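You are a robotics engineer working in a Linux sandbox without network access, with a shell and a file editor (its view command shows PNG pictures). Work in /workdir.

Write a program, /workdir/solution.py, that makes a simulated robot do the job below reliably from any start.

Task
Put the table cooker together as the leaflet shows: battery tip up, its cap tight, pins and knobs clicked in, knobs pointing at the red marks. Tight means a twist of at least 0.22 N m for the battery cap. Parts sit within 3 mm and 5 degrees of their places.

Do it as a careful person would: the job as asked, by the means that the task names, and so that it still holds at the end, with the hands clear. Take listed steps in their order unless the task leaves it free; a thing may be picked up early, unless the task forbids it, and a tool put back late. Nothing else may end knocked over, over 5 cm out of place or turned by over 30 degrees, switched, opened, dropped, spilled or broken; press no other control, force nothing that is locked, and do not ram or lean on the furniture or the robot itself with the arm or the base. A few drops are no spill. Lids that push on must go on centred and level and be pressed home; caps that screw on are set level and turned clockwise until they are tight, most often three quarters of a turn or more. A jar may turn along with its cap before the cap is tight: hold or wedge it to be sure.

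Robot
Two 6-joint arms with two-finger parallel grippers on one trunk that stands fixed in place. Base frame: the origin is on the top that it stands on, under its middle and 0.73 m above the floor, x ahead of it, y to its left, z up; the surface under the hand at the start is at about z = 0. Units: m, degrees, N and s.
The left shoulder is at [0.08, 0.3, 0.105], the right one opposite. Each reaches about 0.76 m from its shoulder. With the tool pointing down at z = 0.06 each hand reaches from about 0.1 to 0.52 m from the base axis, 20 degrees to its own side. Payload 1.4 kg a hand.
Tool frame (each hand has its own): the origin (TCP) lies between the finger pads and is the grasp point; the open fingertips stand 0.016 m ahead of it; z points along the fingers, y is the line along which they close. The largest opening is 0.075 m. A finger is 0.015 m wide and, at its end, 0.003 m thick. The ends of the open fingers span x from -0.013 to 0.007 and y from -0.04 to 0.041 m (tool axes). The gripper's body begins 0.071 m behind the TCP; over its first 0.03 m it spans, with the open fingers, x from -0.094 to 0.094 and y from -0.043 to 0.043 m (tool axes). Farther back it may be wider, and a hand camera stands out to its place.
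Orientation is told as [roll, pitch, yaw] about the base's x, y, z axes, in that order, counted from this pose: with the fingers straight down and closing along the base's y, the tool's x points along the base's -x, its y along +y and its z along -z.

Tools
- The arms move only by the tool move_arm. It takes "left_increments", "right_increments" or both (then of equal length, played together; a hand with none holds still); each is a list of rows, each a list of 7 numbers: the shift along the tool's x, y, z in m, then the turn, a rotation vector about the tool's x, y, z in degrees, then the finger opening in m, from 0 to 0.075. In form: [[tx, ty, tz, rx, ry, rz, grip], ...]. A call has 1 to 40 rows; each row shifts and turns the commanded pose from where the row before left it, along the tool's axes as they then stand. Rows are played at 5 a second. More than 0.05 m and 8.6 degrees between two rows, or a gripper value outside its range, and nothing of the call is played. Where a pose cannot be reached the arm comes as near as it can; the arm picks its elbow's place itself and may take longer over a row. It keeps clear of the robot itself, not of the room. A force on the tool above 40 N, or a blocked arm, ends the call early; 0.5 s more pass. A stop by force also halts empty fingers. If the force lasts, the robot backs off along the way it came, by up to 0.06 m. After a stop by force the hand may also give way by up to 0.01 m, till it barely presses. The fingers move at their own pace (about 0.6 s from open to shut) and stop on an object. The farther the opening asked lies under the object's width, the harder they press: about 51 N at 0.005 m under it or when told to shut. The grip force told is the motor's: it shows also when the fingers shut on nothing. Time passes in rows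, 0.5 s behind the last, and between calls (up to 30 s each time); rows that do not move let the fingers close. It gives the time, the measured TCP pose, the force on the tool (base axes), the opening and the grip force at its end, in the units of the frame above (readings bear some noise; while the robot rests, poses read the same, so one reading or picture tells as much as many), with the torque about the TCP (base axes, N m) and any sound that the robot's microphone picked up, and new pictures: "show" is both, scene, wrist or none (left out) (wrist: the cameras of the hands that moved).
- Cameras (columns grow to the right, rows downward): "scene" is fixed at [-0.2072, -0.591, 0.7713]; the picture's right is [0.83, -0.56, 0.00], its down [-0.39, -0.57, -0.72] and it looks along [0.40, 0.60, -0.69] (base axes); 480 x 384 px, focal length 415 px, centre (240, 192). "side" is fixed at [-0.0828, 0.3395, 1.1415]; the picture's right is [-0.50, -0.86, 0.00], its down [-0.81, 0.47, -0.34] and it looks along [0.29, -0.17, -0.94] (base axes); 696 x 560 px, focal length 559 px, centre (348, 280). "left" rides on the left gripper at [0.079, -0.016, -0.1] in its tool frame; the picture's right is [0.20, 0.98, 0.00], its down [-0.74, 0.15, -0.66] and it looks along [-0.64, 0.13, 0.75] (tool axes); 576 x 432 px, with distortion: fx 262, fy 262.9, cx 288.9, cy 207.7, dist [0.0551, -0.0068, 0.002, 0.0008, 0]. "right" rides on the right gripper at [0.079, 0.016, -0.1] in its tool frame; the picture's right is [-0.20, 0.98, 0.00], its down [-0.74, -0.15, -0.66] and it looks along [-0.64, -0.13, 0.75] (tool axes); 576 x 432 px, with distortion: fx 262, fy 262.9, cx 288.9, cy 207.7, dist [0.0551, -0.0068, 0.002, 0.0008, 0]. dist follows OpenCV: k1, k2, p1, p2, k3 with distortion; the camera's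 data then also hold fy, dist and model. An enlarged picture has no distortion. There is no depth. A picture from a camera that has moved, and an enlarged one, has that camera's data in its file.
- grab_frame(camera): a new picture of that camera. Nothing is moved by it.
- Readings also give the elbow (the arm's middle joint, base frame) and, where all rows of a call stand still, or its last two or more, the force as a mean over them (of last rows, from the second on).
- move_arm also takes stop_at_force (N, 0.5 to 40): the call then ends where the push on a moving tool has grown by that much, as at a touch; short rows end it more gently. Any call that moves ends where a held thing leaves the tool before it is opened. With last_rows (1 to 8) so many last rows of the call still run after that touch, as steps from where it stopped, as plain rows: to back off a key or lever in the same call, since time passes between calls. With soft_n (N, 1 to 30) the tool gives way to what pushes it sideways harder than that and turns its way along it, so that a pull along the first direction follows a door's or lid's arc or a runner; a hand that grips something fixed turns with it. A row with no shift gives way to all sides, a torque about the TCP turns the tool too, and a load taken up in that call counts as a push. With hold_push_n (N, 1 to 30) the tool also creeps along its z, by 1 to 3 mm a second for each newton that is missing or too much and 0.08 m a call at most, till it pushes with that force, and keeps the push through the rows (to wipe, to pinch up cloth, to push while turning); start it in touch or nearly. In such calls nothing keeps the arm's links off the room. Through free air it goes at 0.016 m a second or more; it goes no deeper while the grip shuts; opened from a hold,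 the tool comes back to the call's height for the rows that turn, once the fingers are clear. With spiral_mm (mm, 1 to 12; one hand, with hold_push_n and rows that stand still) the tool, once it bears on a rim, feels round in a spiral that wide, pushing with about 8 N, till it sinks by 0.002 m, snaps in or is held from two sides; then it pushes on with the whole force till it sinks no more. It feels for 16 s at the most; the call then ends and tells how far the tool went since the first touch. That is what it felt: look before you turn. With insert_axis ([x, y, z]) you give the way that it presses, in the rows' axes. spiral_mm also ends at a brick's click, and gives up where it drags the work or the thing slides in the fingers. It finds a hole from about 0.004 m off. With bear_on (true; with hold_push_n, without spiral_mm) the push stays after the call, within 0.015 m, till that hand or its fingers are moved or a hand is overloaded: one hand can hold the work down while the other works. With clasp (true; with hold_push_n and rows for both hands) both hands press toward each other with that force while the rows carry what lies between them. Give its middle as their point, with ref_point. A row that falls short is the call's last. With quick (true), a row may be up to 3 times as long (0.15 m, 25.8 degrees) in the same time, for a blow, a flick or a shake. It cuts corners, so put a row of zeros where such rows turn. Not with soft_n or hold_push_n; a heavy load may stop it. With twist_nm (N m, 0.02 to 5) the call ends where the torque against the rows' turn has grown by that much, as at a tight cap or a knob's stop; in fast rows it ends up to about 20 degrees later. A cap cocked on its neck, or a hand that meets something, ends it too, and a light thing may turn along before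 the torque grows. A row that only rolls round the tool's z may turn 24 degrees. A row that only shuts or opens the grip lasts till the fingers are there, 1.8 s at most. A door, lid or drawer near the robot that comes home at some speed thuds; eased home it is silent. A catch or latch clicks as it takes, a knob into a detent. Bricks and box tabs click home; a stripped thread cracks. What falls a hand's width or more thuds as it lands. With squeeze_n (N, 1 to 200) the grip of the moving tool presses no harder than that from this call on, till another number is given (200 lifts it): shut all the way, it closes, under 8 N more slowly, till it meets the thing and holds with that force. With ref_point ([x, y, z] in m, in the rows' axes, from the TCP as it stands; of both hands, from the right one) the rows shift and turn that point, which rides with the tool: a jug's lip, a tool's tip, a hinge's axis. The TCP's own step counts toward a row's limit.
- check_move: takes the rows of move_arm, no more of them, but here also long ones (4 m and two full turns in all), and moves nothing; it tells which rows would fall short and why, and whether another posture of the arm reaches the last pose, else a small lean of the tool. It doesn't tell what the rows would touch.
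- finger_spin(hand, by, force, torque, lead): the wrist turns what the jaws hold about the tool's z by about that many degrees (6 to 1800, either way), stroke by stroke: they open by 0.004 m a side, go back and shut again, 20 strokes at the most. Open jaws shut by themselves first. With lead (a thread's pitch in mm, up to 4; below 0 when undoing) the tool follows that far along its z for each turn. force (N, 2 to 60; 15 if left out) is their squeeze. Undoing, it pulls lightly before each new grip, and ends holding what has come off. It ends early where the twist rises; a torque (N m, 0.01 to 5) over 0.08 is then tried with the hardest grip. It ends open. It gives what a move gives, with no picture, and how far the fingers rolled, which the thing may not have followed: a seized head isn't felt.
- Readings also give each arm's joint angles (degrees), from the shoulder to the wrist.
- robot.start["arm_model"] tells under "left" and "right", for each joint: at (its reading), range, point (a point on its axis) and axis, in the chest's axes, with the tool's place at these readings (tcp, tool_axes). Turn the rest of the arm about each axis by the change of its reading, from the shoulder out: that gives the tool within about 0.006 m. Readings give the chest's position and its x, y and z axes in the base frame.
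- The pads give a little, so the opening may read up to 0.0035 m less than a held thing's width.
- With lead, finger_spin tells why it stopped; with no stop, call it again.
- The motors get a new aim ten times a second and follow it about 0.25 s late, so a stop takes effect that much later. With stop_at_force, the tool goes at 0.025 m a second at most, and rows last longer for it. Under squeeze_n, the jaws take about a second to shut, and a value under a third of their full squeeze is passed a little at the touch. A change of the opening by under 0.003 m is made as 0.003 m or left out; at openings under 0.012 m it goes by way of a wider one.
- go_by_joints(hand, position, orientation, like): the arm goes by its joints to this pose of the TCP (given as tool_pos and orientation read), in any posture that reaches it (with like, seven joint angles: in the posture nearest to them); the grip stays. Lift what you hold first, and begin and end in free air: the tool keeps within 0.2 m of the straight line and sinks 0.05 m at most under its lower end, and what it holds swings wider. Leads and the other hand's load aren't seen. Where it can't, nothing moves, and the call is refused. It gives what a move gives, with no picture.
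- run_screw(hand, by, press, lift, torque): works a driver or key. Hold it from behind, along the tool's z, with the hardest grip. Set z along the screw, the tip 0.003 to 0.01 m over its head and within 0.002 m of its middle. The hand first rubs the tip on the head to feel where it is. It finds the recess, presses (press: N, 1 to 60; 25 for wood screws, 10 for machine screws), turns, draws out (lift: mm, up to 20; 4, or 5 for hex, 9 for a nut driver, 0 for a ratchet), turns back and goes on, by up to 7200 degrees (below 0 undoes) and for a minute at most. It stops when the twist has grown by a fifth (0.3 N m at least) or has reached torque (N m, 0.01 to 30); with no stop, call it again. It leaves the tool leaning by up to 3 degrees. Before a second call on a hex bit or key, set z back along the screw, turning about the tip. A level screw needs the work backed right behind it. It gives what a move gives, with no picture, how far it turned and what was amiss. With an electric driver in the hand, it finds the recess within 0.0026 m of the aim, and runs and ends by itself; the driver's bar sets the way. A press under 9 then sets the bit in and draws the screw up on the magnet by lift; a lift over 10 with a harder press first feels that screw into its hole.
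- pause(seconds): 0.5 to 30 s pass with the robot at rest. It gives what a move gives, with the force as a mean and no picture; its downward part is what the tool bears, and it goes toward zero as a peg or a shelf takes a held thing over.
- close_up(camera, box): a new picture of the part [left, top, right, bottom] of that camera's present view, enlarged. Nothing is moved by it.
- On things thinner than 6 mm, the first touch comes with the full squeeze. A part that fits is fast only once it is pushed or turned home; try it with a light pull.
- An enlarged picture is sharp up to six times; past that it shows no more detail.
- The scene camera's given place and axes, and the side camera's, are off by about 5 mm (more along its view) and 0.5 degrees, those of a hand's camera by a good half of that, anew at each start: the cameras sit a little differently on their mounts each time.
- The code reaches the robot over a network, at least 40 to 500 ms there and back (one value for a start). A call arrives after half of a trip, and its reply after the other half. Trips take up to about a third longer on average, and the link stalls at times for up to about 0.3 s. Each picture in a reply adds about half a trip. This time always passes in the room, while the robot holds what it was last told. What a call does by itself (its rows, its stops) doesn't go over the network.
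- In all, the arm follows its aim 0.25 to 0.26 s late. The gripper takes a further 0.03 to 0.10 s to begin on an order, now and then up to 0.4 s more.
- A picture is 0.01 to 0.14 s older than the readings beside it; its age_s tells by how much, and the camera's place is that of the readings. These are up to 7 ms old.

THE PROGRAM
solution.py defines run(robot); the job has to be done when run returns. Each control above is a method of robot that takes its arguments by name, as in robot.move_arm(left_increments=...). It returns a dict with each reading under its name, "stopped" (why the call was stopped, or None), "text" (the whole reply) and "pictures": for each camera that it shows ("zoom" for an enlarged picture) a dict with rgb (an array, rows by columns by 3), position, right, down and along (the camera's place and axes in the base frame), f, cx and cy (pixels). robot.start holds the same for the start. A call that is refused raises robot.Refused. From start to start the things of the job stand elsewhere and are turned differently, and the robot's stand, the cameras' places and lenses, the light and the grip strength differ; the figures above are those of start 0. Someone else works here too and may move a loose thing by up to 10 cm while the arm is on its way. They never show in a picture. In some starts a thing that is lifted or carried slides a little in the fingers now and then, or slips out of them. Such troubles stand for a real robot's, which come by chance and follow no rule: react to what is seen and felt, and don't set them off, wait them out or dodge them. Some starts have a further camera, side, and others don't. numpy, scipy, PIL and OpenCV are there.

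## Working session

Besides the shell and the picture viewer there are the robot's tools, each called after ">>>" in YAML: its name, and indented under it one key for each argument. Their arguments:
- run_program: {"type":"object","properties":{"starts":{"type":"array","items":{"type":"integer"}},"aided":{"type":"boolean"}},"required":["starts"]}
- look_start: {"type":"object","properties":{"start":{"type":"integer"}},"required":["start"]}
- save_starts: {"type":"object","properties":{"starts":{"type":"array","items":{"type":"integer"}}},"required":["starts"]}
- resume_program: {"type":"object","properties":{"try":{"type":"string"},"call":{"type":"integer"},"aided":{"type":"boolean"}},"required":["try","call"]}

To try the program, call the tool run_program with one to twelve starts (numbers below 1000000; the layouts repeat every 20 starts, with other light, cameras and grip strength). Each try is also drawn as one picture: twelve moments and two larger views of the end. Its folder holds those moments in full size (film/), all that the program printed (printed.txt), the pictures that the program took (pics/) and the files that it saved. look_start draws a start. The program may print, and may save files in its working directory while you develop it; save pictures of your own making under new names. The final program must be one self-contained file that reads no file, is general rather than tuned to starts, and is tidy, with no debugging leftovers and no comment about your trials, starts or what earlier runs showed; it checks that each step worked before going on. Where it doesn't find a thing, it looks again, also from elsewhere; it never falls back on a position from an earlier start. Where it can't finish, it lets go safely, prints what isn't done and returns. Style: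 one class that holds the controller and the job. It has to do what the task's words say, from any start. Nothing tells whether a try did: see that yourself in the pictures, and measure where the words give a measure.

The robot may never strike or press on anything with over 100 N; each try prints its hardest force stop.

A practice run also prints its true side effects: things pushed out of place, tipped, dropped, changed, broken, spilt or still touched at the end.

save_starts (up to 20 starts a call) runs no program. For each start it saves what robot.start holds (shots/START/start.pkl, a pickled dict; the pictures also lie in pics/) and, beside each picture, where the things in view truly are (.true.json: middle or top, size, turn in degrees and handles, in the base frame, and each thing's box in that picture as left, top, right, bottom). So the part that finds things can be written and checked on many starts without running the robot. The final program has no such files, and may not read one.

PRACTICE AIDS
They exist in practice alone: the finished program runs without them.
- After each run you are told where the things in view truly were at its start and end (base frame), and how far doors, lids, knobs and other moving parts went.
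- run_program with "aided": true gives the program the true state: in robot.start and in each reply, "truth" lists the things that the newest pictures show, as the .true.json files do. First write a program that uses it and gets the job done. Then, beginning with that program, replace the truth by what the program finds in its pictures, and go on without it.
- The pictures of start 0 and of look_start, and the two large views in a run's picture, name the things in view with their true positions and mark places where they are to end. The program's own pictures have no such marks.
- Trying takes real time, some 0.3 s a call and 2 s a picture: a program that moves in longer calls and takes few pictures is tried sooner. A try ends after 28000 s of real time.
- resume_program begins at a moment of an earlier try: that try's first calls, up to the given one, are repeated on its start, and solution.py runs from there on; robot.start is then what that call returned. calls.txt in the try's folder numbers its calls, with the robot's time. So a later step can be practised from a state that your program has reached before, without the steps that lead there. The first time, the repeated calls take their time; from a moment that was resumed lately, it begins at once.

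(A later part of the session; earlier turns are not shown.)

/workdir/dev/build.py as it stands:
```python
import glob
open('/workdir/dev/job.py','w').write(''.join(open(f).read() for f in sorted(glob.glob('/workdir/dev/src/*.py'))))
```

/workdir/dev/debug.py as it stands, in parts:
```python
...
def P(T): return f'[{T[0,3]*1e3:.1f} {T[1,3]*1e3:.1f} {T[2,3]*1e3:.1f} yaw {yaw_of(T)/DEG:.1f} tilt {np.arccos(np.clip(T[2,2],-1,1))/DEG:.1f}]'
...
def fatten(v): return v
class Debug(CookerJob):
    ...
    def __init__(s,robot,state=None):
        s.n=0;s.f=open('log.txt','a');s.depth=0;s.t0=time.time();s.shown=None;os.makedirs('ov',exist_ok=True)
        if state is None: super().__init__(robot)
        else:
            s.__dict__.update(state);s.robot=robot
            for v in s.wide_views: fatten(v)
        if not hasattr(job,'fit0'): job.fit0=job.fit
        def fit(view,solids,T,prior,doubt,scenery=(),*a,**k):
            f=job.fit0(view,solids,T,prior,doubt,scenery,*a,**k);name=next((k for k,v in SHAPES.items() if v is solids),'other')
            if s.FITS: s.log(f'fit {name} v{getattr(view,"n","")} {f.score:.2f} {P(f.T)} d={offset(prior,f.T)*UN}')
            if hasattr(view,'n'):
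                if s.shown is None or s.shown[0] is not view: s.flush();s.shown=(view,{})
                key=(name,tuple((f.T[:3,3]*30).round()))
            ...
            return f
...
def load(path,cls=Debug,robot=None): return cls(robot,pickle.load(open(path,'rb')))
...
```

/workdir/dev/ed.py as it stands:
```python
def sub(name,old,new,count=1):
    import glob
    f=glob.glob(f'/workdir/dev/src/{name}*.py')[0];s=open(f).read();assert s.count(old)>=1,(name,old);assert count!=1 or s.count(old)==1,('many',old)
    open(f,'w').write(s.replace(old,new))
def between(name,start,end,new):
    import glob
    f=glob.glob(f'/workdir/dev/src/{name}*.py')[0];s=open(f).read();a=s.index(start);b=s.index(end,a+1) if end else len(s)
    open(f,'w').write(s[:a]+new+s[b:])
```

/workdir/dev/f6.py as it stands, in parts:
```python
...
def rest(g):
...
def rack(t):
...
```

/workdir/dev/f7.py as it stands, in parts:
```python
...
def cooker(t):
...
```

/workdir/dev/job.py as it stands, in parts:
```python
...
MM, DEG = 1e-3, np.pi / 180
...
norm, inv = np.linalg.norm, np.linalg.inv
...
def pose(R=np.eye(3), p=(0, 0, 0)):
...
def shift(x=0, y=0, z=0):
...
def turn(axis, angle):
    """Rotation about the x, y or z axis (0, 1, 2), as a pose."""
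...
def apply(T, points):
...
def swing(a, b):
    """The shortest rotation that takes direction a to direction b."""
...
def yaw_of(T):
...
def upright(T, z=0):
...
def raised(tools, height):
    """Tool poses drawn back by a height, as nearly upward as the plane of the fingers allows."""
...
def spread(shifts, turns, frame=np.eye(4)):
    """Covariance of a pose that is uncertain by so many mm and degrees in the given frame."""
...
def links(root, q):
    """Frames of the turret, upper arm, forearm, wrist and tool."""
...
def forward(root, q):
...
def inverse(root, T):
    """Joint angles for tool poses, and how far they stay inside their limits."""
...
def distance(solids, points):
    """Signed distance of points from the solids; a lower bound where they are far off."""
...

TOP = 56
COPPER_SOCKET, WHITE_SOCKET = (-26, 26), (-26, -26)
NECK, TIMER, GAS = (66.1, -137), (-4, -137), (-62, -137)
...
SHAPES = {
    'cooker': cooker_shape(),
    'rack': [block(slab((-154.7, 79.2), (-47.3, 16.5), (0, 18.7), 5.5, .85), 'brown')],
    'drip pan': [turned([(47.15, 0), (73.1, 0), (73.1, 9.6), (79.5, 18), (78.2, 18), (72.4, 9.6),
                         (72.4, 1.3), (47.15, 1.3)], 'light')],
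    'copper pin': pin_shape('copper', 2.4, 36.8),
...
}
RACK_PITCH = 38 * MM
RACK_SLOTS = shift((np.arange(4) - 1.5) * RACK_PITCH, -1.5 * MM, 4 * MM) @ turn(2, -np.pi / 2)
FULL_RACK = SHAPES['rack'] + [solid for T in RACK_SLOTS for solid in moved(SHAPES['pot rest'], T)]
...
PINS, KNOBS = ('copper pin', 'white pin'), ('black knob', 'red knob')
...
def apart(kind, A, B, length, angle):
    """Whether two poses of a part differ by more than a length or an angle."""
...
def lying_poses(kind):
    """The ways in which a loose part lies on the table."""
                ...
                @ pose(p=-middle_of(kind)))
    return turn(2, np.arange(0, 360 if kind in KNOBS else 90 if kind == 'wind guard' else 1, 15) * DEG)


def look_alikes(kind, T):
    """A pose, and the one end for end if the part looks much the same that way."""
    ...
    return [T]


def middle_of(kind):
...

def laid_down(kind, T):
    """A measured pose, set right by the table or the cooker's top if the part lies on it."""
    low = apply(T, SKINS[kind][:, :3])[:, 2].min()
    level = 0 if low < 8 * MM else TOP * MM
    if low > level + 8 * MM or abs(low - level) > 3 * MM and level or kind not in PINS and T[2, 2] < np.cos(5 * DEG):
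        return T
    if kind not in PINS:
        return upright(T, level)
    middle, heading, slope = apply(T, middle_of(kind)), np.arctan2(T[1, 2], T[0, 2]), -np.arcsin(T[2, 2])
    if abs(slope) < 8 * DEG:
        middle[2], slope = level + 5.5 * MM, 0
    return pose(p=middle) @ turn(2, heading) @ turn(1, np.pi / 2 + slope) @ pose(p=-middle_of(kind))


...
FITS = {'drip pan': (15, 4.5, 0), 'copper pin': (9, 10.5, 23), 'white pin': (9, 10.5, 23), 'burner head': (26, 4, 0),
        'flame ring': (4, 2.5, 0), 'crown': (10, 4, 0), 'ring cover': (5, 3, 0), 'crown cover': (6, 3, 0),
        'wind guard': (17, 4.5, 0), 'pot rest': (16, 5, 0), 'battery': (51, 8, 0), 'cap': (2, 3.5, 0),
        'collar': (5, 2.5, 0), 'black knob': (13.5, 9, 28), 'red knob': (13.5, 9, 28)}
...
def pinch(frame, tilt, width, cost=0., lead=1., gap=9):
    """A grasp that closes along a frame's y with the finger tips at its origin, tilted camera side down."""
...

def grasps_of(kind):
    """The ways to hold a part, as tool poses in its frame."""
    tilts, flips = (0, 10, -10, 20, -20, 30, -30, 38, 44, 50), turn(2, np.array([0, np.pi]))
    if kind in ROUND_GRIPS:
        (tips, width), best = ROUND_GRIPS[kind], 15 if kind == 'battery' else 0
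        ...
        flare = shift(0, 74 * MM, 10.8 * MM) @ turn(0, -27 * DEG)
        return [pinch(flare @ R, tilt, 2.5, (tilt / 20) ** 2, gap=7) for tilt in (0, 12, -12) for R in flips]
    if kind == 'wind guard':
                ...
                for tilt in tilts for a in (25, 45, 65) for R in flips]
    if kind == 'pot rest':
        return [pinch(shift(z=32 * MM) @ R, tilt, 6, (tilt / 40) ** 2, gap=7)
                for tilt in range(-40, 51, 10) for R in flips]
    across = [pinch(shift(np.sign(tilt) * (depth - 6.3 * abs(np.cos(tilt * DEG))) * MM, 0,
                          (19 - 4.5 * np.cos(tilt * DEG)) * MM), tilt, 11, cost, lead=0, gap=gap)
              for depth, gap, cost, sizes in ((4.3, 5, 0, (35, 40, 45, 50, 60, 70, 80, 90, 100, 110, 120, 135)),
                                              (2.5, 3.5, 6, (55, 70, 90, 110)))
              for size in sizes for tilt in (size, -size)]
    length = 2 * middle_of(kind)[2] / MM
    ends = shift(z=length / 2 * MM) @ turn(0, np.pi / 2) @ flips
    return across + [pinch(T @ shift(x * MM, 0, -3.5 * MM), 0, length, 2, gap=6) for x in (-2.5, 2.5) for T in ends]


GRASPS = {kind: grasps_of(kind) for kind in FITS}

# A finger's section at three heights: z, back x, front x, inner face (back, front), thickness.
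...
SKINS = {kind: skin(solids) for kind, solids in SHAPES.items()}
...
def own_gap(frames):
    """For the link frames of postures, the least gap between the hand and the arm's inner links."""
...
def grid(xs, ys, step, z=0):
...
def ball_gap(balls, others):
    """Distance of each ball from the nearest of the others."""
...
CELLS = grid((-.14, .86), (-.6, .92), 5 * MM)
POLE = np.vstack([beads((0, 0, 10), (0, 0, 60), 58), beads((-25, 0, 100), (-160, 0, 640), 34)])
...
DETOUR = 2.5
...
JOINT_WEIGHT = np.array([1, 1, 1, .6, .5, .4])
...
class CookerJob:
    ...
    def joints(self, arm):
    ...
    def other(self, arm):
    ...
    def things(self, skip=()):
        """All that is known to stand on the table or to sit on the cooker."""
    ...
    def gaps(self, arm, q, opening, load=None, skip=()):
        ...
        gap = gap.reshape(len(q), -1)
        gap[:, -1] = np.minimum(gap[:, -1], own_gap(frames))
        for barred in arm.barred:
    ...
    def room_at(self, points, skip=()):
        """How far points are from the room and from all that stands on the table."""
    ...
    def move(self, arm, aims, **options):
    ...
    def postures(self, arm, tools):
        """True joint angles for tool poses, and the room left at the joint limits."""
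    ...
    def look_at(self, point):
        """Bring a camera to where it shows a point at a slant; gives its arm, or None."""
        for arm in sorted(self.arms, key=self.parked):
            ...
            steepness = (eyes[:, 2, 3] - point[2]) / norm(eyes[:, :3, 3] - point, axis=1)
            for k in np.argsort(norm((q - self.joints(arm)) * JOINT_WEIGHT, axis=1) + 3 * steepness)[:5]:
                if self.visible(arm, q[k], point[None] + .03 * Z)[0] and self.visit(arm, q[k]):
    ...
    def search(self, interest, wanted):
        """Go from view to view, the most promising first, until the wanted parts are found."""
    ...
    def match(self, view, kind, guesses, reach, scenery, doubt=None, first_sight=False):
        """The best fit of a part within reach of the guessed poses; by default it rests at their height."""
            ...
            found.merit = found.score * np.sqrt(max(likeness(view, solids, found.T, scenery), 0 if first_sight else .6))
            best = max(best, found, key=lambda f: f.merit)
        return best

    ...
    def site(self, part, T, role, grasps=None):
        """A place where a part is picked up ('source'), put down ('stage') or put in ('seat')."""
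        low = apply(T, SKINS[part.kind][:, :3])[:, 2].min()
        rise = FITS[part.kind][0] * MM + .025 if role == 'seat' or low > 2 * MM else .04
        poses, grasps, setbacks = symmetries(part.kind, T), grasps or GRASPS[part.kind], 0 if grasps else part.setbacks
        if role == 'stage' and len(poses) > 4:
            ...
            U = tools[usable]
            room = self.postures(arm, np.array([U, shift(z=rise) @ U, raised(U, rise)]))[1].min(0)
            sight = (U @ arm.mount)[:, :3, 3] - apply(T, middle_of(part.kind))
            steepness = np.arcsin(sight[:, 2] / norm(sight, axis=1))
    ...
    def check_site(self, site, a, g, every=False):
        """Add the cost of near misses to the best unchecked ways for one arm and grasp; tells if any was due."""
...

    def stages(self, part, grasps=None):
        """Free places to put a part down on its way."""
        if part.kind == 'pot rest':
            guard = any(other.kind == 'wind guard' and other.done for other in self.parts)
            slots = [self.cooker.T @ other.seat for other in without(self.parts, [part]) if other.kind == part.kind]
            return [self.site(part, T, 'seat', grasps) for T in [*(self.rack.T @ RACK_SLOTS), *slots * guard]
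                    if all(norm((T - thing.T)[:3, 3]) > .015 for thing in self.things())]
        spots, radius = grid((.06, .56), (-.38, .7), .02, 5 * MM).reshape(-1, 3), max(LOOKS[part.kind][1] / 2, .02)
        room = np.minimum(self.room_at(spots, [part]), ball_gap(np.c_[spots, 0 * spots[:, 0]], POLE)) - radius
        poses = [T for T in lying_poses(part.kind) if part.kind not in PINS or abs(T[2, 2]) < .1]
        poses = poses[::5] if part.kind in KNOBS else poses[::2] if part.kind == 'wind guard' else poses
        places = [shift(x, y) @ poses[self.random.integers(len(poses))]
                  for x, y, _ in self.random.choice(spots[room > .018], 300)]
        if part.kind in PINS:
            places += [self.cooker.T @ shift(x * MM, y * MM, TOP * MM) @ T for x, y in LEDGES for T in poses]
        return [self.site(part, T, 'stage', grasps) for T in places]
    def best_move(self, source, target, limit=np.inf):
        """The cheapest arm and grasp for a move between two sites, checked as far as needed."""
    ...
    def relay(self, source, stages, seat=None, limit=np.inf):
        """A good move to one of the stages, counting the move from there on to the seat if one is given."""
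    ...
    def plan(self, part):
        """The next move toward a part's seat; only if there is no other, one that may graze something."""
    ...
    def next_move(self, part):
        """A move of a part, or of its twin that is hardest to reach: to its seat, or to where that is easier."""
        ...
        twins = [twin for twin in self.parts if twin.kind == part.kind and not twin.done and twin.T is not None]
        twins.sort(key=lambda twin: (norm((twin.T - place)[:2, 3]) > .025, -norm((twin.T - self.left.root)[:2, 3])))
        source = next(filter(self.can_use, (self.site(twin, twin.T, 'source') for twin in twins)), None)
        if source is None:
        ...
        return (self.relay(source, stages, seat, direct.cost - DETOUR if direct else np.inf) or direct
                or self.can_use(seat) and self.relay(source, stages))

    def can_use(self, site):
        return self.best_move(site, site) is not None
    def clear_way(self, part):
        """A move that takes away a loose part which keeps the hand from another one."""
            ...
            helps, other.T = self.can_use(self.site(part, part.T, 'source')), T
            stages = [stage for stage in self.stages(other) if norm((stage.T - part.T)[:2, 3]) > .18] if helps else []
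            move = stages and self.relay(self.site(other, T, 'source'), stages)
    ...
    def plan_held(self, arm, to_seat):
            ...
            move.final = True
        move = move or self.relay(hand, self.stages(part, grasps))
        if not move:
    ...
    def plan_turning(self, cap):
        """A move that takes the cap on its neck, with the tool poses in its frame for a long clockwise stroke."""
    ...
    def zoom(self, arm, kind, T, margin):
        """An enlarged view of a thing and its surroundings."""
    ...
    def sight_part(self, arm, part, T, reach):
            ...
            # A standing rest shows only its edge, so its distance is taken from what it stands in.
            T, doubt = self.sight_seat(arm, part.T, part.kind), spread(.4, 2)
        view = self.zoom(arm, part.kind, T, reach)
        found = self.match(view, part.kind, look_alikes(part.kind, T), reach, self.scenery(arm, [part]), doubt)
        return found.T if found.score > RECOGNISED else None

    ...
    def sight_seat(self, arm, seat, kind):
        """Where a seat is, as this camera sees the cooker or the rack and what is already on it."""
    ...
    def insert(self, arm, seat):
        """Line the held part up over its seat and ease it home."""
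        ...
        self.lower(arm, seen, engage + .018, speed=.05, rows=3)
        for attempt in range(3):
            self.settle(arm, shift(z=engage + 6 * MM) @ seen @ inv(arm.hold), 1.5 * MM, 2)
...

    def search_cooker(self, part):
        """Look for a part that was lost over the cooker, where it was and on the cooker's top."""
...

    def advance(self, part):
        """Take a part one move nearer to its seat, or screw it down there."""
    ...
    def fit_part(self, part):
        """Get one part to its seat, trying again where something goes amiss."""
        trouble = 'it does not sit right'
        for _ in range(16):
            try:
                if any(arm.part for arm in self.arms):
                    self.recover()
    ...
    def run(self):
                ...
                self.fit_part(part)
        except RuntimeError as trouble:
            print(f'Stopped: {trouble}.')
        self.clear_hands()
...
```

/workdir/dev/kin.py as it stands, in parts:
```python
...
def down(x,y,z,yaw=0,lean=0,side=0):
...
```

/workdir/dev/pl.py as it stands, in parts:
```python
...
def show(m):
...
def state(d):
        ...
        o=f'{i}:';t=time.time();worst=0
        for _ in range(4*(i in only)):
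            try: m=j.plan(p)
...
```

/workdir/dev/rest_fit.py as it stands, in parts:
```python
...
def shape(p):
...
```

```bash
cd /workdir/dev; python - <<'EOF'
from ed import *
# own gap on readings
sub('6',"gap[:, -1] = np.minimum(gap[:, -1], own_gap(frames))","gap[:, -1] = np.minimum(gap[:, -1], own_gap(links(arm.root, q - arm.zero)) + 3 * MM)")
sub('3',"tilts, flips = (0, 10, -10, 20, -20, 30, -30, 38, 44, 50), turn(2, np.array([0, np.pi]))\n","tilts = 0, 10, -10, 20, -20, 30, -30, 38, -38, 44, -44, 50\n")
sub('3',"for R in flips]","for R in HALF_TURNS]",3)
sub('3',"turn(0, np.pi / 2) @ flips","turn(0, np.pi / 2) @ HALF_TURNS")
sub('3',"RACK_PITCH = 38 * MM\n","HALF_TURNS = turn(2, np.array([0, np.pi]))\nRACK_PITCH = 38 * MM\n")
sub('3',"TOP = 56\n","TOP, RACK_TOP = 56, 18.7\n")
sub('3',"(0, 18.7), 5.5","(0, RACK_TOP), 5.5")
between('3',"    if kind == 'pot rest':\n        return [pinch(shift(z=32","GRASPS = ","""    if kind == 'pot rest':
        return ([pinch(shift(z=32 * MM) @ R, tilt, 6, (tilt / 40) ** 2, gap=7)
                 for tilt in range(-40, 51, 10) for R in HALF_TURNS]
                + [across(turn(2, np.pi / 2) @ R @ shift(z=30 * MM), tilt, depth, 18.8, cost, 6) for R in HALF_TURNS
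                   for depth, cost in ((6, 8), (1.8, 9)) for tilt in (-40, -45, -50, -55, -70, -90, -110, 70, 90)])
    length = 2 * middle_of(kind)[2] / MM
    ends = shift(z=length / 2 * MM) @ turn(0, np.pi / 2) @ HALF_TURNS
    return ([across(shift(z=19 * MM), tilt, depth, 11, cost, gap)
             for depth, gap, cost, sizes in ((4.3, 5, 0, (35, 40, 45, 50, 60, 70, 80, 90, 100, 110, 120, 135)),
                                             (2.5, 3.5, 6, (55, 70, 90, 110)))
             for size in sizes for tilt in (size, -size)]
            + [pinch(T @ shift(x * MM, 0, -3.5 * MM), 0, length, 2, gap=6) for x in (-2.5, 2.5) for T in ends])


""")
sub('3',"def grasps_of(kind):",'''def across(frame, tilt, depth, width, cost, gap):
    """A grasp from the side on a rod along a frame's z, which the fingers' corners pass by a depth."""
    slant = np.cos(tilt * DEG)
    tips = shift(np.sign(tilt) * (depth - 6.3 * abs(slant)) * MM, 0, -4.5 * slant * MM)
    return pinch(frame @ tips, tilt, width, cost, 0, gap)


def grasps_of(kind):''')
sub('3',"""    return turn(2, np.arange(0, 360 if kind in KNOBS else 90""","""    if kind == 'pot rest':
        heading, side = np.array(list(product(range(0, 360, 15), (90, -90)))).T * DEG
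        return shift(z=3 * MM) @ turn(2, heading) @ turn(0, side) @ pose(p=-middle_of(kind))
    return turn(2, np.arange(0, 360 if kind in KNOBS else 90""")
sub('3',"def look_alikes(kind, T):",'''def leaning_poses(kind):
    """The ways in which a fallen part lies, or leans on something."""
    lean, way = np.array([(lean, way) for lean, step in ((0, 360), (20, 60), (40, 36), (60, 30))
                          for way in range(0, 360, step)]).T * DEG
    return np.vstack((turn(2, way) @ turn(0, lean) @ turn(2, -way))[:, None] @ lying_poses(kind))


def look_alikes(kind, T):''')
between('3',"def laid_down","    if abs(slope) < 8",'''def laid_down(kind, T):
    """A measured pose, set right by the table, the rack or the cooker's top if the part lies on it."""
    low, middle = apply(T, SKINS[kind][:, :3])[:, 2].min(), apply(T, middle_of(kind))
    level = (0 if low < 8 * MM else RACK_TOP if low < .04 else TOP) * MM
    up = T[:3, 1] * np.sign(T[2, 1]) if kind == 'pot rest' else T[:3, 2]
    if level and abs(low - level) > 3 * MM or kind not in PINS and up[2] < np.cos(5 * DEG):
        return T
    if kind == 'pot rest':
        return shift(*middle[:2], level + 3 * MM) @ swing(up, Z) @ pose(T[:3, :3]) @ pose(p=-middle_of(kind))
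    if kind not in PINS:
        return upright(T, level)
    heading, slope = np.arctan2(T[1, 2], T[0, 2]), -np.arcsin(T[2, 2])
''')
between('9a',"    def stages(self","        poses = [T for T in lying",'''    def stages(self, part, grasps=None):
        """Free places to put a part down on its way; for a pot rest, slots of the rack and the guard."""
        if part.kind != 'pot rest':
            return self.spots(part, grasps)
        guard = any(other.kind == 'wind guard' and other.done for other in self.parts)
        slots = [self.cooker.T @ other.seat for other in self.parts if other.kind == part.kind and guard]
        return [self.site(part, T @ R, 'seat', grasps) for T in [*(self.rack.T @ RACK_SLOTS), *slots]
                for R in HALF_TURNS if all(norm((T - thing.T)[:3, 3]) > .015 for thing in self.things())]

    def spots(self, part, grasps=None):
        """Free places to lay a part down."""
        spots = grid((.06, .56), (-.38, .7), .02, 5 * MM).reshape(-1, 3)
        radius = max(apply(lying_poses(part.kind)[0], SKINS[part.kind][:, :3])[:, :2].max(), .02)
        room = np.minimum(self.room_at(spots, [part]), ball_gap(np.c_[spots, 0 * spots[:, 0]], POLE)) - radius
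''')
sub('9a',"""        twins.sort(key=lambda twin: (norm((twin.T - place)[:2, 3]) > .025, -norm((twin.T - self.left.root)[:2, 3])))
""","""        twins.sort(key=lambda twin: (norm((twin.T - place)[:2, 3]) > .025, twin.T[2, 2] > .99,
                                     -norm((twin.T - self.left.root)[:2, 3])))
""")
sub('9a',"""                or self.can_use(seat) and self.relay(source, stages))
""",'''                or self.can_use(seat) and (self.relay(source, stages) or self.turn_fallen(source, [seat, *stages])))

    def turn_fallen(self, source, slots):
        """A move that lays a fallen pot rest where it can be stood up from."""
        if source.part.kind != 'pot rest':
            return None
        spots = self.spots(source.part)
        return next(filter(None, (self.relay(source, spots, slot) for slot in slots)), None)
''')
sub('9a',"move = move or self.relay(hand, self.stages(part, grasps))","move = move or self.relay(hand, self.stages(part, grasps)) or self.relay(hand, self.spots(part, grasps))")
sub('9a',"for stage in self.stages(other) if","for stage in self.stages(other) if")
sub('9b',"""            T, doubt = self.sight_seat(arm, part.T, part.kind), spread(.4, 2)
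""","""            T, doubt = self.sight_seat(arm, part.T, part.kind), spread(.4, 2)
        elif part.kind == 'pot rest' and abs(T[2, 1]) < .9999:
            doubt = spread(6, 5, pose(p=middle_of(part.kind)))
""")
sub('9b',"for attempt in range(3):","for attempt in range(4):")
between('9b',"    def search_cooker","    def advance",'''    def over_cooker(self, point):
        return distance(SHAPES['cooker'], apply(inv(self.cooker.T), np.r_[point[:2], TOP * MM][None]))[0] < .02

    def search_cooker(self, part):
        """Look for a part that was lost over the cooker, where it was and on the cooker's top."""
        spot = np.r_[part.last[:2, 3], TOP * MM]
        if self.over_cooker(spot) and (arm := self.look_at(spot)):
            guesses = [part.last, *(shift(*spot) @ lying_poses(part.kind))]
            view = self.zoom(arm, part.kind, guesses[1], .05)
            found = self.match(view, part.kind, guesses, .045, self.scenery(arm), first_sight=True)
            part.T = laid_down(part.kind, found.T) if found.merit > .6 else None

    def search_rest(self, part, point):
        """Look for a pot rest round a point, whether it stands in a slot or has fallen."""
        spot = shift(*point[:2], self.over_cooker(point) * TOP * MM + .018)
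        if not (arm := self.look_at(spot[:3, 3])):
            return
        view, scenery = self.zoom(arm, part.kind, spot @ lying_poses(part.kind)[0], .06), self.scenery(arm)
        slots = [site.T for site in self.stages(part) if norm((site.T - spot)[:2, 3]) < .05]
        finds = [self.match(view, part.kind, guesses, reach, scenery, spread(25, 8), True)
                 for guesses, reach in ((spot @ leaning_poses(part.kind), .06), (slots, .014)) if len(guesses)]
        found = max(finds, key=lambda f: f.merit)
        if found.merit > .55:
            part.T = next((T for T in slots if not apart(part.kind, T, found.T, .017, 7 * DEG)),
                          laid_down(part.kind, found.T))

    def find_again(self, part):
        """Look for a part that is not where it was, first round its last place."""
        last = part.last[:3, 3] if part.last is not None else None
        for radius in (0, .07, .12):
            if part.kind == 'pot rest' and last is not None:
                for T in turn(2, np.arange(0, 360, 45 if radius else 120) * DEG):
                    if part.T is None:
                        self.search_rest(part, last + radius * T[:3, 0])
            elif last is not None:
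                self.search_cooker(part)
                self.search(np.exp(-norm((CELLS - last)[..., :2], axis=2) / (.06 + radius)) + 1e-3, [part])
            else:
                self.search(np.ones(CELLS.shape[:2]), [part])
            if part.T is not None:
                return
        raise LookupError(f'the {part.name} is nowhere to be seen')

''')
sub('9b',"        except RuntimeError as trouble:\n            print(f'Stopped","        except (RuntimeError, LookupError) as trouble:\n            print(f'Stopped")
sub('8',"""            best = max(best, found, key=lambda f: f.merit)
        return best""","""            if all(apart(kind, twin, found.T, .018, 15 * DEG) for shape, twin in scenery if shape is solids):
                best = max(best, found, key=lambda f: f.merit)
        return best""")
sub('7','''"""Bring a camera to where it shows a point at a slant; gives its arm, or None."""''','''"""Bring a camera to a new place from where it shows a point at a slant; gives its arm, or None."""''')
sub('7',"np.argsort(norm((q - self.joints(arm)) * JOINT_WEIGHT, axis=1) + 3 * steepness)[:5]","np.argsort(abs(norm((q - self.joints(arm)) * JOINT_WEIGHT, axis=1) - .8) + 3 * steepness)[:5]")
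EOF
python build.py; grep -n "LookupError\|except" job.py | head -20; python /tmp/c80.py 2>&1 | tail -3
```

```text
1054:        except self.robot.Refused as refusal:
2259:        raise LookupError(f'the {part.name} is nowhere to be seen')
2274:        except RuntimeError:
2289:            except RuntimeError as mishap:
2312:        except (RuntimeError, LookupError) as trouble:
    costs += (np.array([grasp.cost for grasp in grasps])[:, None] + setbacks) / 2
              ~~~~~~~~~~~~~~~~~~~~~~~~~~~~~~~~~~~~~~~~~~~~~~~~~~~~^~~~~~~~~~
ValueError: operands could not be broadcast together with shapes (12,1) (2,10,1) 
```

```bash
cd /workdir/dev; python - <<'EOF'
s=open('debug.py').read()
s=s.replace("            for v in s.wide_views: fatten(v)\n","            for p in s.parts:\n                if getattr(p,'setbacks',np.zeros((1,1))).shape[1]!=len(GRASPS[p.kind]): p.setbacks=np.zeros((2,len(GRASPS[p.kind]),1))\n")
open('debug.py','w').write(s)
EOF
cat > /tmp/c80.py <<'EOF'
import sys,os,glob,re;sys.path.insert(0,'/workdir/dev');os.chdir('/tmp')
from pl import *
j=load('/workdir/runs/021_start80/ck_04.pkl');p=j.parts[5]
for a in j.arms: a.barred=[]
p.setbacks*=0
m=j.plan(p);print(show(m),j.daring,m.source.part.name,P(p.T))
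q=inverse(m.arm.root,m.take@m.grasp.T)[0];print(q/DEG,own_gap(links(m.arm.root,(q-m.arm.zero)[None])),own_gap(links(m.arm.root,q[None])))
EOF
python /tmp/c80.py; time python pl.py 022 '[9,10,11,12]'
```

```text
r c6.7 t-38 0.0 crown [167.8 -333.9 0.0 yaw -0.0 tilt 0.0]
[ 31.59   3.77 141.89  69.04  16.56 -23.42] [0.01] [-0.]
00 9: l c1.0 t0 | 10: l c0.1 t10 | 11: l c0.3 t10 | 12: l c0.9 t10
01 9: l c1.6 t0 | 10: l c0.1 t10 | 11: l c0.2 t10 | 12: l c3.1 t0
02 9: l c2.3 t0 | 10: l c0.1 t10 | 11: l c0.1 t10 | 12: l c0.7 t0
03 9: l c1.0 t0 | 10: l c0.1 t10 | 11: l c0.4 t-10 | 12: l c0.1 t10
04 9: l>top c0.7 t20 l>top c0.3 t20 l>stage c0.3 t20 l>top c0.3 t20 | 10: l c0.4 t20 | 11: l c0.8 t10 | 12: l c2.3 t0
05 9: l c0.9 t-10 | 10: l c0.5 t20 | 11: l c0.8 t10 | 12: l c0.1 t10
06 9: l>top c0.4 t20 l>top c2.3 t10 l>top c0.6 t20 l>stage c1.4 t0 | 10: l c0.7 t20 | 11: l c0.4 t20 | 12: l>stage c0.1 t10 l>stage c0.1 t10 l>stage c0.1 t10 l>stage c0.1 t10
07 9: l c1.4 t0 | 10: l c0.3 t10 | 11: l c0.5 t10 | 12: l c0.4 t10
08 9: l c0.9 t0 | 10: l c0.2 t10 | 11: l c0.3 t-10 | 12: l c0.1 t10
09 9: l c1.1 t0 | 10: l c0.1 t10 | 11: l c0.2 t-10 | 12: l c0.1 t10
real	0m2.114s
user	0m2.082s
sys	0m0.028s
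```

```bash
cd /workdir/dev; cat > /tmp/c4.py <<'EOF'
import sys,os,glob,re;sys.path.insert(0,'/workdir/dev');os.chdir('/tmp')
from pl import *
np.set_printoptions(precision=0,linewidth=250)
for s in (104,106):
    j=state(f'/workdir/runs/022_start{s}')
    for p in j.parts[:9]: p.T=j.cooker.T@p.seat;p.done=True
    p=j.parts[9];print(P(j.cooker.T),P(j.rack.T),'room',P(j.room.T))
    def row(site):
        for a,g in np.ndindex(site.costs.shape[:2]):
            while j.check_site(site,a,g): pass
        return ' | '.join(' '.join(''.join('.' if c==np.inf else str(min(int(c),9)) for c in site.costs[a,k,0]) for k in (np.s_[0:20:2],np.s_[1:20:2],np.s_[20:38],np.s_[38:])) for a in (0,1))
    for k in range(9,13): print('src ',row(j.site(j.parts[k],j.parts[k].T,'source')))
    for k in range(9,13): print('seat',row(j.site(p,j.cooker.T@j.parts[k].seat,'seat')),P(j.cooker.T@j.parts[k].seat))
EOF
python /tmp/c4.py
```

```text
[364.5 360.0 0.0 yaw -2.5 tilt 0.0] [416.8 541.8 0.0 yaw -9.5 tilt 0.0] room [728.0 769.0 0.0 yaw 0.0 tilt 0.0]
src  .......... ....000... .................. 66.......668...... | .......... .......... .................. ..................
src  .......... .....002.. .................. .................. | .......... .......... .................. ..................
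src  .......... .....00... .................. .................. | .......... .......... .................. ..................
src  .......... ......02.. .................. .................. | .......... .......... .................. ..................
seat ....100136 .......... 555......556...... .................. | .......... .......... .................. .................. [320.2 319.5 64.0 yaw 42.5 tilt 0.0]
seat .1........ .....00126 .................. .................. | .......... .......... .................. .................. [405.0 315.8 64.0 yaw 132.5 tilt 0.0]
seat .......... .....00126 .................. 445......445...... | .......... .......... .................. .................. [408.7 400.5 64.0 yaw -137.5 tilt 0.0]
seat ....100136 00001..... .................. .................. | .......... .......... .................. .................. [324.0 404.3 64.0 yaw -47.5 tilt 0.0]
[318.3 359.2 0.0 yaw -4.4 tilt 0.0] [327.6 524.9 0.0 yaw -1.0 tilt 0.0] room [753.7 757.7 0.0 yaw -1.2 tilt 0.0]
src  .......... ....001... .................. 568......668...... | .......... .......... .................. ..................
src  .......... ....001... .................. .................. | .......... .......... .................. ..................
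src  .......... ....000... .................. .................. | .......... .......... .................. ..................
src  ...1...... .....00... .................. .................. | .......... .......... .................. ..................
seat .....00136 1......... 556......556...... .................. | .......... .......... .................. .................. [272.8 320.1 64.0 yaw 40.6 tilt 0.0]
seat .11....... .....10136 .................. .................. | .......... .......... .................. .................. [357.4 313.6 64.0 yaw 130.6 tilt 0.0]
seat .......... .....00136 .................. 445......446...... | .......... .......... .................. .................. [363.9 398.2 64.0 yaw -139.4 tilt 0.0]
seat .....113.. .111...... .................. .................. | .......... .......... .................. .................. [279.3 404.7 64.0 yaw -49.4 tilt 0.0]
```

```bash
cd /workdir/dev; python - <<'EOF'
from ed import *
between('9a',"        source = next(filter(self.can_use","    def can_use",'''        sources = filter(self.can_use, (self.site(twin, twin.T, 'source') for twin in twins))
        source = next(sources, None)
        if source is None:
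            return self.clear_way(twins[0])
        seat = self.site(source.part, place, 'seat')
        direct = self.best_move(source, seat)
        if direct:
            direct.final = True
            if direct.cost < DETOUR + 2:
                return direct
        if part.kind == 'pot rest':
            moves = filter(None, (self.shuffle(site, place) for site in [source, *sources]))
            return (source.T[2, 2] < .99 and (direct or self.stand_up(source))
                    or min(moves, key=lambda move: move.cost, default=None))
        stages = self.stages(source.part)
        return (self.relay(source, stages, seat, direct.cost - DETOUR if direct else np.inf) or direct
                or self.can_use(seat) and self.relay(source, stages))

    def shuffle(self, source, place):
        """The first of the moves that take a pot rest from slot to slot into a seat, with the cost of them all."""
        sites = [self.site(source.part, place, 'seat'), source, *self.stages(source.part)]
        moves = [[self.best_move(start, end) for end in sites] for start in sites]
        costs = np.array([[move.cost + DETOUR if move else 0 for move in row] for row in moves])
        totals, onward = dijkstra(costs, indices=0, return_predecessors=True)
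        if onward[1] < 0:
            return None
        return Record(**{**vars(moves[1][onward[1]]), 'cost': totals[1] - DETOUR, 'final': onward[1] == 0})

    def stand_up(self, source):
        """A move that stands a fallen pot rest in a slot, or lays it where that can be done."""
        slots, spots = self.stages(source.part), self.spots(source.part)
        return self.relay(source, slots) or next(filter(None, (self.relay(source, spots, slot) for slot in slots)), None)

    def choose_seat(self, part):
        """Give a pot rest the free seat that is hardest to fill, while the other slots can still help."""
        rests, self.daring = [rest for rest in self.parts if rest.kind == part.kind and not rest.done], 0
        if len(rests) > 1 and all(rest.T is not None for rest in rests):
            hardest = max(rests, key=lambda rest: getattr(self.next_move(rest), 'cost', np.inf))
            part.seat, hardest.seat = hardest.seat, part.seat

''')
sub('9b',"""        trouble = 'it does not sit right'
""","""        trouble = 'it does not sit right'
        if part.kind == 'pot rest':
            self.choose_seat(part)
""")
s=open('pl.py').read()
s=s.replace("        for _ in range(4*(i in only)):","        if p.kind=='pot rest' and i in only: j.choose_seat(p);o=f'{i}({yaw_of(p.seat)/DEG:.0f}):'\n        for _ in range(5*(i in only)):")
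open('pl.py','w').write(s)
EOF
python build.py; time python pl.py 022 '[9,10,11,12]'; python pl.py 021 '[9,10,11,12]';python pl.py 019 '[9,10,11,12]';python pl.py 018 '[9,10,11,12]'; python pl.py 017 '[9,10,11,12]';python pl.py 016 '[9,10,11,12]'
```

```text
00 9(45): l c1.0 t0 | 10(-45): l c0.5 t10 | 11(-135): l c0.3 t10 | 12(135): l c0.1 t10
01 9(45): l c1.6 t0 | 10(-45): l c1.8 t0 | 11(-135): l c1.0 t10 | 12(135): l c1.1 t0
02 9(45): l c2.3 t0 | 10(-45): l c1.6 t10 | 11(135): l c0.1 t10 | 12(-135): l c0.1 t10
03 9(45): l c1.0 t0 | 10(-135): l c0.4 t-10 | 11(-45): l c0.1 t10 | 12(135): l c0.2 t10
04 9(45): l>top c5.2 t0 l c0.8 t10 | 10(-45): l>stage c4.4 t10 l c1.8 t0 | 11(135): l c0.4 t20 | 12(-135): l c0.3 t20
05 9(45): l c0.9 t-10 | 10(-135): l c0.5 t20 | 11(135): l c1.0 t10 | 12(-45): l c0.1 t10
06 9(45): NONE | 10(-45): NONE | 11(135): l c0.6 t20 | 12(-135): l c0.8 t10
07 9(45): l c1.4 t0 | 10(-45): l c0.4 t10 | 11(-135): l c0.5 t10 | 12(135): l c0.7 t10
08 9(45): l c0.9 t0 | 10(-135): l c0.3 t-10 | 11(135): l c0.5 t10 | 12(-45): l c0.1 t10
09 9(45): l c1.1 t0 | 10(-135): l c0.2 t-10 | 11(-45): l c0.1 t10 | 12(135): l c0.1 t10
76 9(45): l>top c5.9 t0 l c1.2 t20 | 10(-45): l c3.1 t0 | 11(135): l c1.1 t20 | 12(-135): l c0.4 t20
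79 9(45): l c1.5 t0 | 10(-45): l c0.8 t10 | 11(-135): l c0.4 t20 | 12(135): l c0.5 t10
80 9(45): l c1.0 t0 | 10(-45): l c0.5 t10 | 11(-135): l c0.3 t10 | 12(135): l c0.1 t10
81 9(45): l c1.6 t0 | 10(-45): l c1.8 t0 | 11(-135): l c0.9 t10 | 12(135): l c1.1 t0
85 9(45): l c1.8 t0 | 10(-135): l c0.5 t20 | 11(135): l c2.5 t10 | 12(-45): l c0.1 t10
61 9(45): l c1.6 t0 | 10(-45): l c1.8 t0 | 11(-135): l c0.8 t10 | 12(135): l c1.1 t0
62 9(45): l c2.3 t0 | 10(-45): l c1.7 t10 | 11(135): l c0.1 t10 | 12(-135): l c0.1 t10
63 9(45): l c1.1 t-10 | 10(-135): l c0.4 t-10 | 11(-45): l c0.1 t10 | 12(135): l c0.2 t10
64 9(45): l>top c5.5 t0 l c0.9 t10 | 10(-45): l>stage c4.7 t10 l c2.1 t0 | 11(135): l c0.5 t20 | 12(-135): l c0.4 t20
66 9(45): NONE | 10(-45): NONE | 11(135): l c0.5 t20 | 12(-135): l c0.8 t10
69 9(45): l c1.1 t0 | 10(-135): l c0.3 t-10 | 11(-45): l c0.1 t10 | 12(135): l c0.1 t10
55 9(45): l c0.6 t-10 | 10(-135): l c0.4 t10 | 11(135): l c0.2 t10 | 12(-45): l c0.1 t10
56 9(45): l c3.3 t0 | 10(-45): l c2.2 t0 | 11(135): l c1.3 t20 | 12(-135): l c1.0 t20
57 9(-45): l>top c14.1 t-40 l c1.3 t10 (4s) | 10(45): l>top c14.1 t20 l c11.2 t-40 | 11(-135): l c0.4 t20 | 12(135): l c0.4 t10
58 9(45): l c1.4 t0 | 10(-135): l c0.4 t20 | 11(135): l c0.7 t10 | 12(-45): l c0.1 t10
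45 9(45): l c1.0 t-10 | 10(-135): l c0.6 t20 | 11(135): l c1.0 t10 | 12(-45): l c0.1 t10
48 9(45): l c1.0 t0 | 10(-135): l c0.3 t-10 | 11(135): l c0.3 t10 | 12(-45): l c0.1 t10
51 9(45): l c1.6 t0 | 10(-135): l c0.6 t-10 | 11(135): l c2.4 t10 | 12(-45): l c0.2 t10
52 9(45): l c1.8 t0 | 10(-135): l c0.5 t-10 | 11(-45): l c0.2 t10 | 12(135): l c0.3 t10
53 9(45): l>top c3.7 t0 l c0.4 t10 | 10(-45): l c2.8 t-10 | 11(-135): l c0.4 t20 | 12(135): l c0.2 t10
54 9(45): l c1.1 t0 | 10(-135): l c0.4 t20 | 11(-45): l c0.3 t10 | 12(135): l c0.1 t10
41 9(45): l c1.6 t0 | 10(-45): l c1.8 t0 | 11(-135): l c0.7 t10 | 12(135): l c1.2 t0
43 9(45): l c0.9 t0 | 10(-135): l c0.4 t-10 | 11(-45): l c0.1 t10 | 12(135): l c0.3 t10
47 9(45): l c1.3 t0 | 10(-45): l c0.4 t10 | 11(-135): l c0.5 t10 | 12(135): l c0.7 t10
50 9(45): l c2.1 t0 | 10(-135): l c0.8 t-10 | 11(135): l c2.5 t10 | 12(-45): l c0.2 t10
real	0m7.467s
user	0m7.420s
sys	0m0.040s
Traceback (most recent call last):
  File "/workdir/dev/pl.py", line 17, in <module>
    j=state(d);out=[]
  File "/workdir/dev/pl.py", line 11, in state
    for p,(k,x,y,z,a) in zip(j.parts,STEPS): p.seat=shift(x*MM,y*MM,z*MM)@turn(2,a*DEG);p.T=laid_down(k,p.T) if k in PINS else upright(p.T,0 if k!='pot rest' else .004)
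                                                                                                                               ~~~~~~~^^^^^^^^^^^^^^^^^^^^^^^^^^^^^^^^^^
  File "/workdir/dev/job.py", line 75, in upright
    return shift(T[0, 3], T[1, 3], z) @ turn(2, yaw_of(T))
                 ~^^^^^^
TypeError: 'NoneType' object is not subscriptable
Traceback (most recent call last):
  File "/workdir/dev/pl.py", line 17, in <module>
    j=state(d);out=[]
  File "/workdir/dev/pl.py", line 11, in state
    for p,(k,x,y,z,a) in zip(j.parts,STEPS): p.seat=shift(x*MM,y*MM,z*MM)@turn(2,a*DEG);p.T=laid_down(k,p.T) if k in PINS else upright(p.T,0 if k!='pot rest' else .004)
                                                                                            ~~~~~~~~~^^^^^^^
  File "/workdir/dev/job.py", line 527, in laid_down
    low, middle = apply(T, SKINS[kind][:, :3])[:, 2].min(), apply(T, middle_of(kind))
                  ~~~~~^^^^^^^^^^^^^^^^^^^^^^^
  File "/workdir/dev/job.py", line 48, in apply
    return np.asarray(points) @ np.swapaxes(T[..., :3, :3], -1, -2) + (
                                            ~^^^^^^^^^^^^^
TypeError: 'NoneType' object is not subscriptable
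```

```bash
cd /workdir/dev; cat > /tmp/c4.py <<'EOF'
import sys,os,glob,re;sys.path.insert(0,'/workdir/dev');os.chdir('/tmp')
from pl import *
np.set_printoptions(precision=0,linewidth=250)
for s in (106,):
    j=state(f'/workdir/runs/022_start{s}')
    for p in j.parts[:9]: p.T=j.cooker.T@p.seat;p.done=True
    p=j.parts[9];print(P(j.cooker.T),P(j.rack.T),'room',P(j.room.T))
    def row(site):
        for a,g in np.ndindex(site.costs.shape[:2]):
            while j.check_site(site,a,g): pass
        return ' | '.join(' '.join(''.join('.' if c==np.inf else str(min(int(c),9)) for c in site.costs[a,k,0]) for k in (np.s_[0:20:2],np.s_[1:20:2],np.s_[20:38],np.s_[38:])) for a in (0,))
    print('src ',row(j.site(p,p.T,'source')))
    for st in j.stages(p): print('seat',row(st),P(st.T))
    print(j.shuffle(j.site(p,p.T,'source'),j.cooker.T@p.seat))
    np.set_printoptions(precision=0,linewidth=250)
    for name,T in (('rack',p.T),('s9',j.cooker.T@j.parts[9].seat),('s12',j.cooker.T@j.parts[12].seat)):
      for f in (0,1):
        for t in (3,4,5):
            q,room=j.postures(j.left,np.array([T@GRASPS[p.kind][2*t+f].T,shift(z=.041)@T@GRASPS[p.kind][2*t+f].T]));print(name,f,t*10-40,q[0]/DEG,q[1]/DEG,room/DEG)
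print(JOINT_MIN/DEG,JOINT_MAX/DEG)
EOF
python /tmp/c4.py
```

```text
[318.3 359.2 0.0 yaw -4.4 tilt 0.0] [327.6 524.9 0.0 yaw -1.0 tilt 0.0] room [753.7 757.7 0.0 yaw -1.2 tilt 0.0]
src  .......... ....001... .................. 568......668......
seat .....00136 1......... 556......556...... .................. [272.8 320.1 64.0 yaw 40.6 tilt 0.0]
seat 1......... .....00136 .................. 556......556...... [272.8 320.1 64.0 yaw -139.4 tilt 0.0]
seat .11....... .....10136 .................. .................. [357.4 313.6 64.0 yaw 130.6 tilt 0.0]
seat .....10136 .11....... .................. .................. [357.4 313.6 64.0 yaw -49.4 tilt 0.0]
seat .......... .....00136 .................. 445......446...... [363.9 398.2 64.0 yaw -139.4 tilt 0.0]
seat .....00136 .......... 445......446...... .................. [363.9 398.2 64.0 yaw 40.6 tilt 0.0]
seat .....113.. .111...... .................. .................. [279.3 404.7 64.0 yaw -49.4 tilt 0.0]
seat .111...... .....112.. .................. .................. [279.3 404.7 64.0 yaw 130.6 tilt 0.0]
None
rack 0 -10 [ 36.   3. 121.  50.  -8. 127.] [ 36.   0. 114.  60.  -8. 127.] [-6. -6.]
rack 0 0 [ 40.   7. 113.  59.   0. 131.] [ 40.   5. 106.  68.   0. 131.] [-11. -11.]
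rack 0 10 [ 45.  14. 105.  69.   7. 136.] [ 45.  12.  97.  78.   7. 136.] [-15. -15.]
rack 1 -10 [ 54.  29.  87.  72.   6. -35.] [ 54.  27.  80.  81.   6. -35.] [11.  2.]
rack 1 0 [ 51.  21.  97.  62.   0. -38.] [ 51.  19.  89.  71.   0. -38.] [21. 12.]
rack 1 10 [ 48.  13. 105.  54.  -7. -41.] [ 48.  12.  98.  63.  -7. -41.] [29. 20.]
s9 0 -10 [ 15.   7. 102.  80.   4. -25.] [ 15.   7.  93.  89.   4. -25.] [ 3. -6.]
s9 0 0 [ 12.  -1. 109.  72.  -0. -28.] [ 12.  -1.  99.  82.  -0. -28.] [11.  1.]
s9 0 10 [  9.  -9. 115.  66.  -5. -31.] [  9.  -9. 105.  75.  -5. -31.] [17.  8.]
s9 1 -10 [ -6. -24. 129.  68.  -7. 134.] [ -6. -24. 119.  77.  -7. 134.] [-13. -13.]
s9 1 0 [  0. -17. 122.  75.  -0. 140.] [  0. -17. 112.  84.  -0. 140.] [-19. -19.]
s9 1 10 [  6.  -9. 115.  82.   6. 145.] [  6.  -9. 105.  92.   6. 145.] [-24. -24.]
s12 0 -10 [ 12.   5. 105.  75.  -9.  61.] [12.  5. 95. 85. -9. 61.] [ 8. -2.]
s12 0 0 [ 17.   1. 107.  72.  -0.  67.] [17.  1. 98. 82. -0. 67.] [11.  1.]
s12 0 10 [ 23.  -3. 109.  71.   9.  73.] [23. -2. 99. 80.  9. 72.] [12.  3.]
s12 1 -10 [ 42.  -4. 114.  71.  10. -88.] [ 42.  -4. 104.  80.  10. -88.] [12.  3.]
s12 1 0 [ 35.  -4. 112.  72.  -0. -95.] [ 35.  -4. 102.  82.  -0. -95.] [11.  1.]
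s12 1 10 [  29.   -3.  109.   76.  -10. -102.] [  29.   -2.   99.   85.  -10. -102.] [ 7. -2.]
[-148.  -88.    2.  -88.  -88. -118.] [148. 118. 175.  88.  88. 118.]
```

```bash
cd /workdir/dev; python - <<'EOF'
from ed import *
sub('9a',"""        rise = FITS[part.kind][0] * MM + .025 if role == 'seat' or low > 2 * MM else .04
""","""        rise = FITS[part.kind][0] * MM + .025 - 2.5 * self.daring if role == 'seat' or low > 2 * MM else .04
""")
sub('9a',"""            room = self.postures(arm, np.array([U, shift(z=rise) @ U, raised(U, rise)]))[1].min(0)
""","""            there, *above = self.postures(arm, np.array([U, shift(z=rise) @ U, raised(U, rise)]))[1]
            room = np.minimum(there, np.min(above, 0) + self.daring / (2 * MM) * DEG)
""")
sub('3',"for tilt in range(-40, 51, 10) for R in HALF_TURNS]","for tilt in (*range(-40, 51, 10), -5, 5) for R in HALF_TURNS]")
EOF
python build.py; cat > mc.py <<'EOF'
import sys,os,glob;sys.path.insert(0,'/workdir/dev');os.chdir('/tmp')
from pl import *
"""mc.py 'indices' samples [layouts]: plan with random joint zeros"""
only,n=eval(sys.argv[1]),int(sys.argv[2]);layouts=eval(sys.argv[3]) if len(sys.argv)>3 else range(20)
S={}
for d in sorted(glob.glob('/workdir/runs/0[12]*')):
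    if d[-12:-9]>='016' or d[-13:-10]>='016':
        try: j=state(d);S[int(d.split('start')[1])%20]=d
        except Exception: pass
rng=np.random.default_rng(5)
for L in layouts:
  if L not in S: print(L,'no survey');continue
  out=[];moves=[]
  for k in range(n):
    j=state(S[L])
    for a in j.arms:
        a.zero=rng.normal(size=6)*np.repeat([.6,2.5],3)*DEG;a.reading=a.park-a.zero
        a.root=pose(p=-(forward(a.told_root,a.home+a.zero)-forward(a.told_root,a.home))[:3,3])@a.told_root
    c=0
    for i,p in enumerate(j.parts):
        o=f'{i}:';bad=False
        if p.kind=='pot rest' and i in only: j.choose_seat(p)
        for s in range(6*(i in only)):
            try: m=j.plan(p)
            except RuntimeError: o+=' NONE';bad=True;break
            if j.daring: o+=f' D{j.daring*1e3:.0f}'
            w=m.source.part;c+=1
            if w.kind==p.kind: w.T,p.T=p.T,w.T;w=p
            else: o+=' clear'
            w.T=m.target.T;o+=' '+show(m)
            if m.final: break
        else: bad=i in only
        p.T=j.cooker.T@p.seat;p.done=True
        if i==14 and i in only:
            try: m=j.plan_turning(p)
            except RuntimeError: o+=' NOTURN';bad=True
        if bad or 'D5' in o: out.append(f'[{k} q3 {j.left.zero[3]/DEG:.1f}] '+o)
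    moves.append(c)
  print(L,moves,' | '.join(out),flush=True)
EOF
time python mc.py '[9,10,11,12]' 8
```

```text
0 [4, 4, 4, 5, 4, 4, 4, 4] 
1 [4, 4, 5, 4, 4, 4, 4, 4] 
2 [5, 4, 4, 5, 5, 4, 4, 4] 
3 [4, 4, 4, 4, 4, 4, 4, 4] 
4 [5, 5, 5, 5, 5, 5, 5, 6] 
5 [4, 4, 4, 4, 4, 4, 4, 4] 
6 [5, 5, 5, 4, 4, 4, 5, 5] 
7 [4, 4, 4, 4, 4, 4, 4, 4] 
8 [4, 4, 4, 4, 4, 4, 4, 4] 
9 [6, 4, 4, 4, 4, 4, 4, 4] 
10 [4, 4, 4, 4, 4, 4, 4, 4] 
11 [4, 4, 4, 4, 4, 4, 4, 4] 
12 [4, 4, 4, 4, 4, 4, 4, 4] 
13 [4, 4, 4, 5, 4, 4, 4, 4] 
14 [4, 4, 4, 4, 4, 4, 4, 4] 
15 [4, 4, 4, 4, 4, 4, 4, 4] 
16 [5, 5, 5, 5, 6, 4, 4, 5] 
17 [4, 4, 4, 6, 6, 6, 4, 4] 
18 [4, 4, 4, 4, 4, 4, 4, 5] [7 q3 -4.8] 12: D5 l>stage c4.7 t-5 l c1.1 t20
19 [4, 4, 4, 4, 4, 4, 4, 4] 
real	2m40.251s
user	2m39.498s
sys	0m0.299s
```

```bash
cd /workdir/dev; free -m; cat /sys/fs/cgroup/memory.max 2>/dev/null; grep -h CHECKPOINT ../runs/022*/log.txt | cut -c1-100 | head -12; (time python mc.py '[0,1,2,3,4,5,6,7,8,13,14,15,16,17,18]' 3 'range(10)' > /tmp/mc_a.txt 2>&1 &) ; time python mc.py '[0,1,2,3,4,5,6,7,8,13,14,15,16,17,18]' 3 'range(10,20)' > /tmp/mc_b.txt 2>&1; sleep 20; cat /tmp/mc_a.txt /tmp/mc_b.txt
```

```text
               total        used        free      shared  buff/cache   available
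Mem:            3984         348        3202          13         679        3636
Swap:              0           0           0
 163 CHECKPOINT survey real 321 cpu 52 clock 305.8 rss 363 at 09:29:40
 134 CHECKPOINT survey real 296 cpu 58 clock 260.1 rss 384 at 09:28:49
 139 CHECKPOINT survey real 274 cpu 50 clock 252.0 rss 364 at 09:28:56
 164 CHECKPOINT survey real 346 cpu 50 clock 319.3 rss 365 at 09:28:12
 190 CHECKPOINT survey real 400 cpu 60 clock 374.6 rss 364 at 09:28:57
 167 CHECKPOINT survey real 317 cpu 53 clock 312.5 rss 368 at 09:29:09
 183 CHECKPOINT survey real 349 cpu 60 clock 333.7 rss 380 at 09:29:41
 125 CHECKPOINT survey real 296 cpu 40 clock 256.6 rss 357 at 09:27:21
 159 CHECKPOINT survey real 380 cpu 55 clock 366.4 rss 349 at 09:28:47
 152 CHECKPOINT survey real 308 cpu 51 clock 305.4 rss 375 at 09:28:53
0 [17, 19, 19] 
1 [19, 19, 18] 
2 [17, 17, 17] 
3 [16, 16, 16] 
4 [17, 18, 18] 
5 [18, 17, 18] 
6 [20, 20, 20] 
7 [18, 18, 18] 
8 [19, 18, 18] 
10 [16, 17, 17] 
11 [17, 17, 17] 
12 [17, 17, 17] 
13 [19, 18, 20] 
14 [17, 17, 17] 
15 [19, 19, 19] 
16 [18, 19, 19] 
17 [19, 19, 18] 
18 [17, 18, 17] 
19 [17, 17, 17] 
real	8m6.169s
user	7m50.939s
sys	0m11.669s
```

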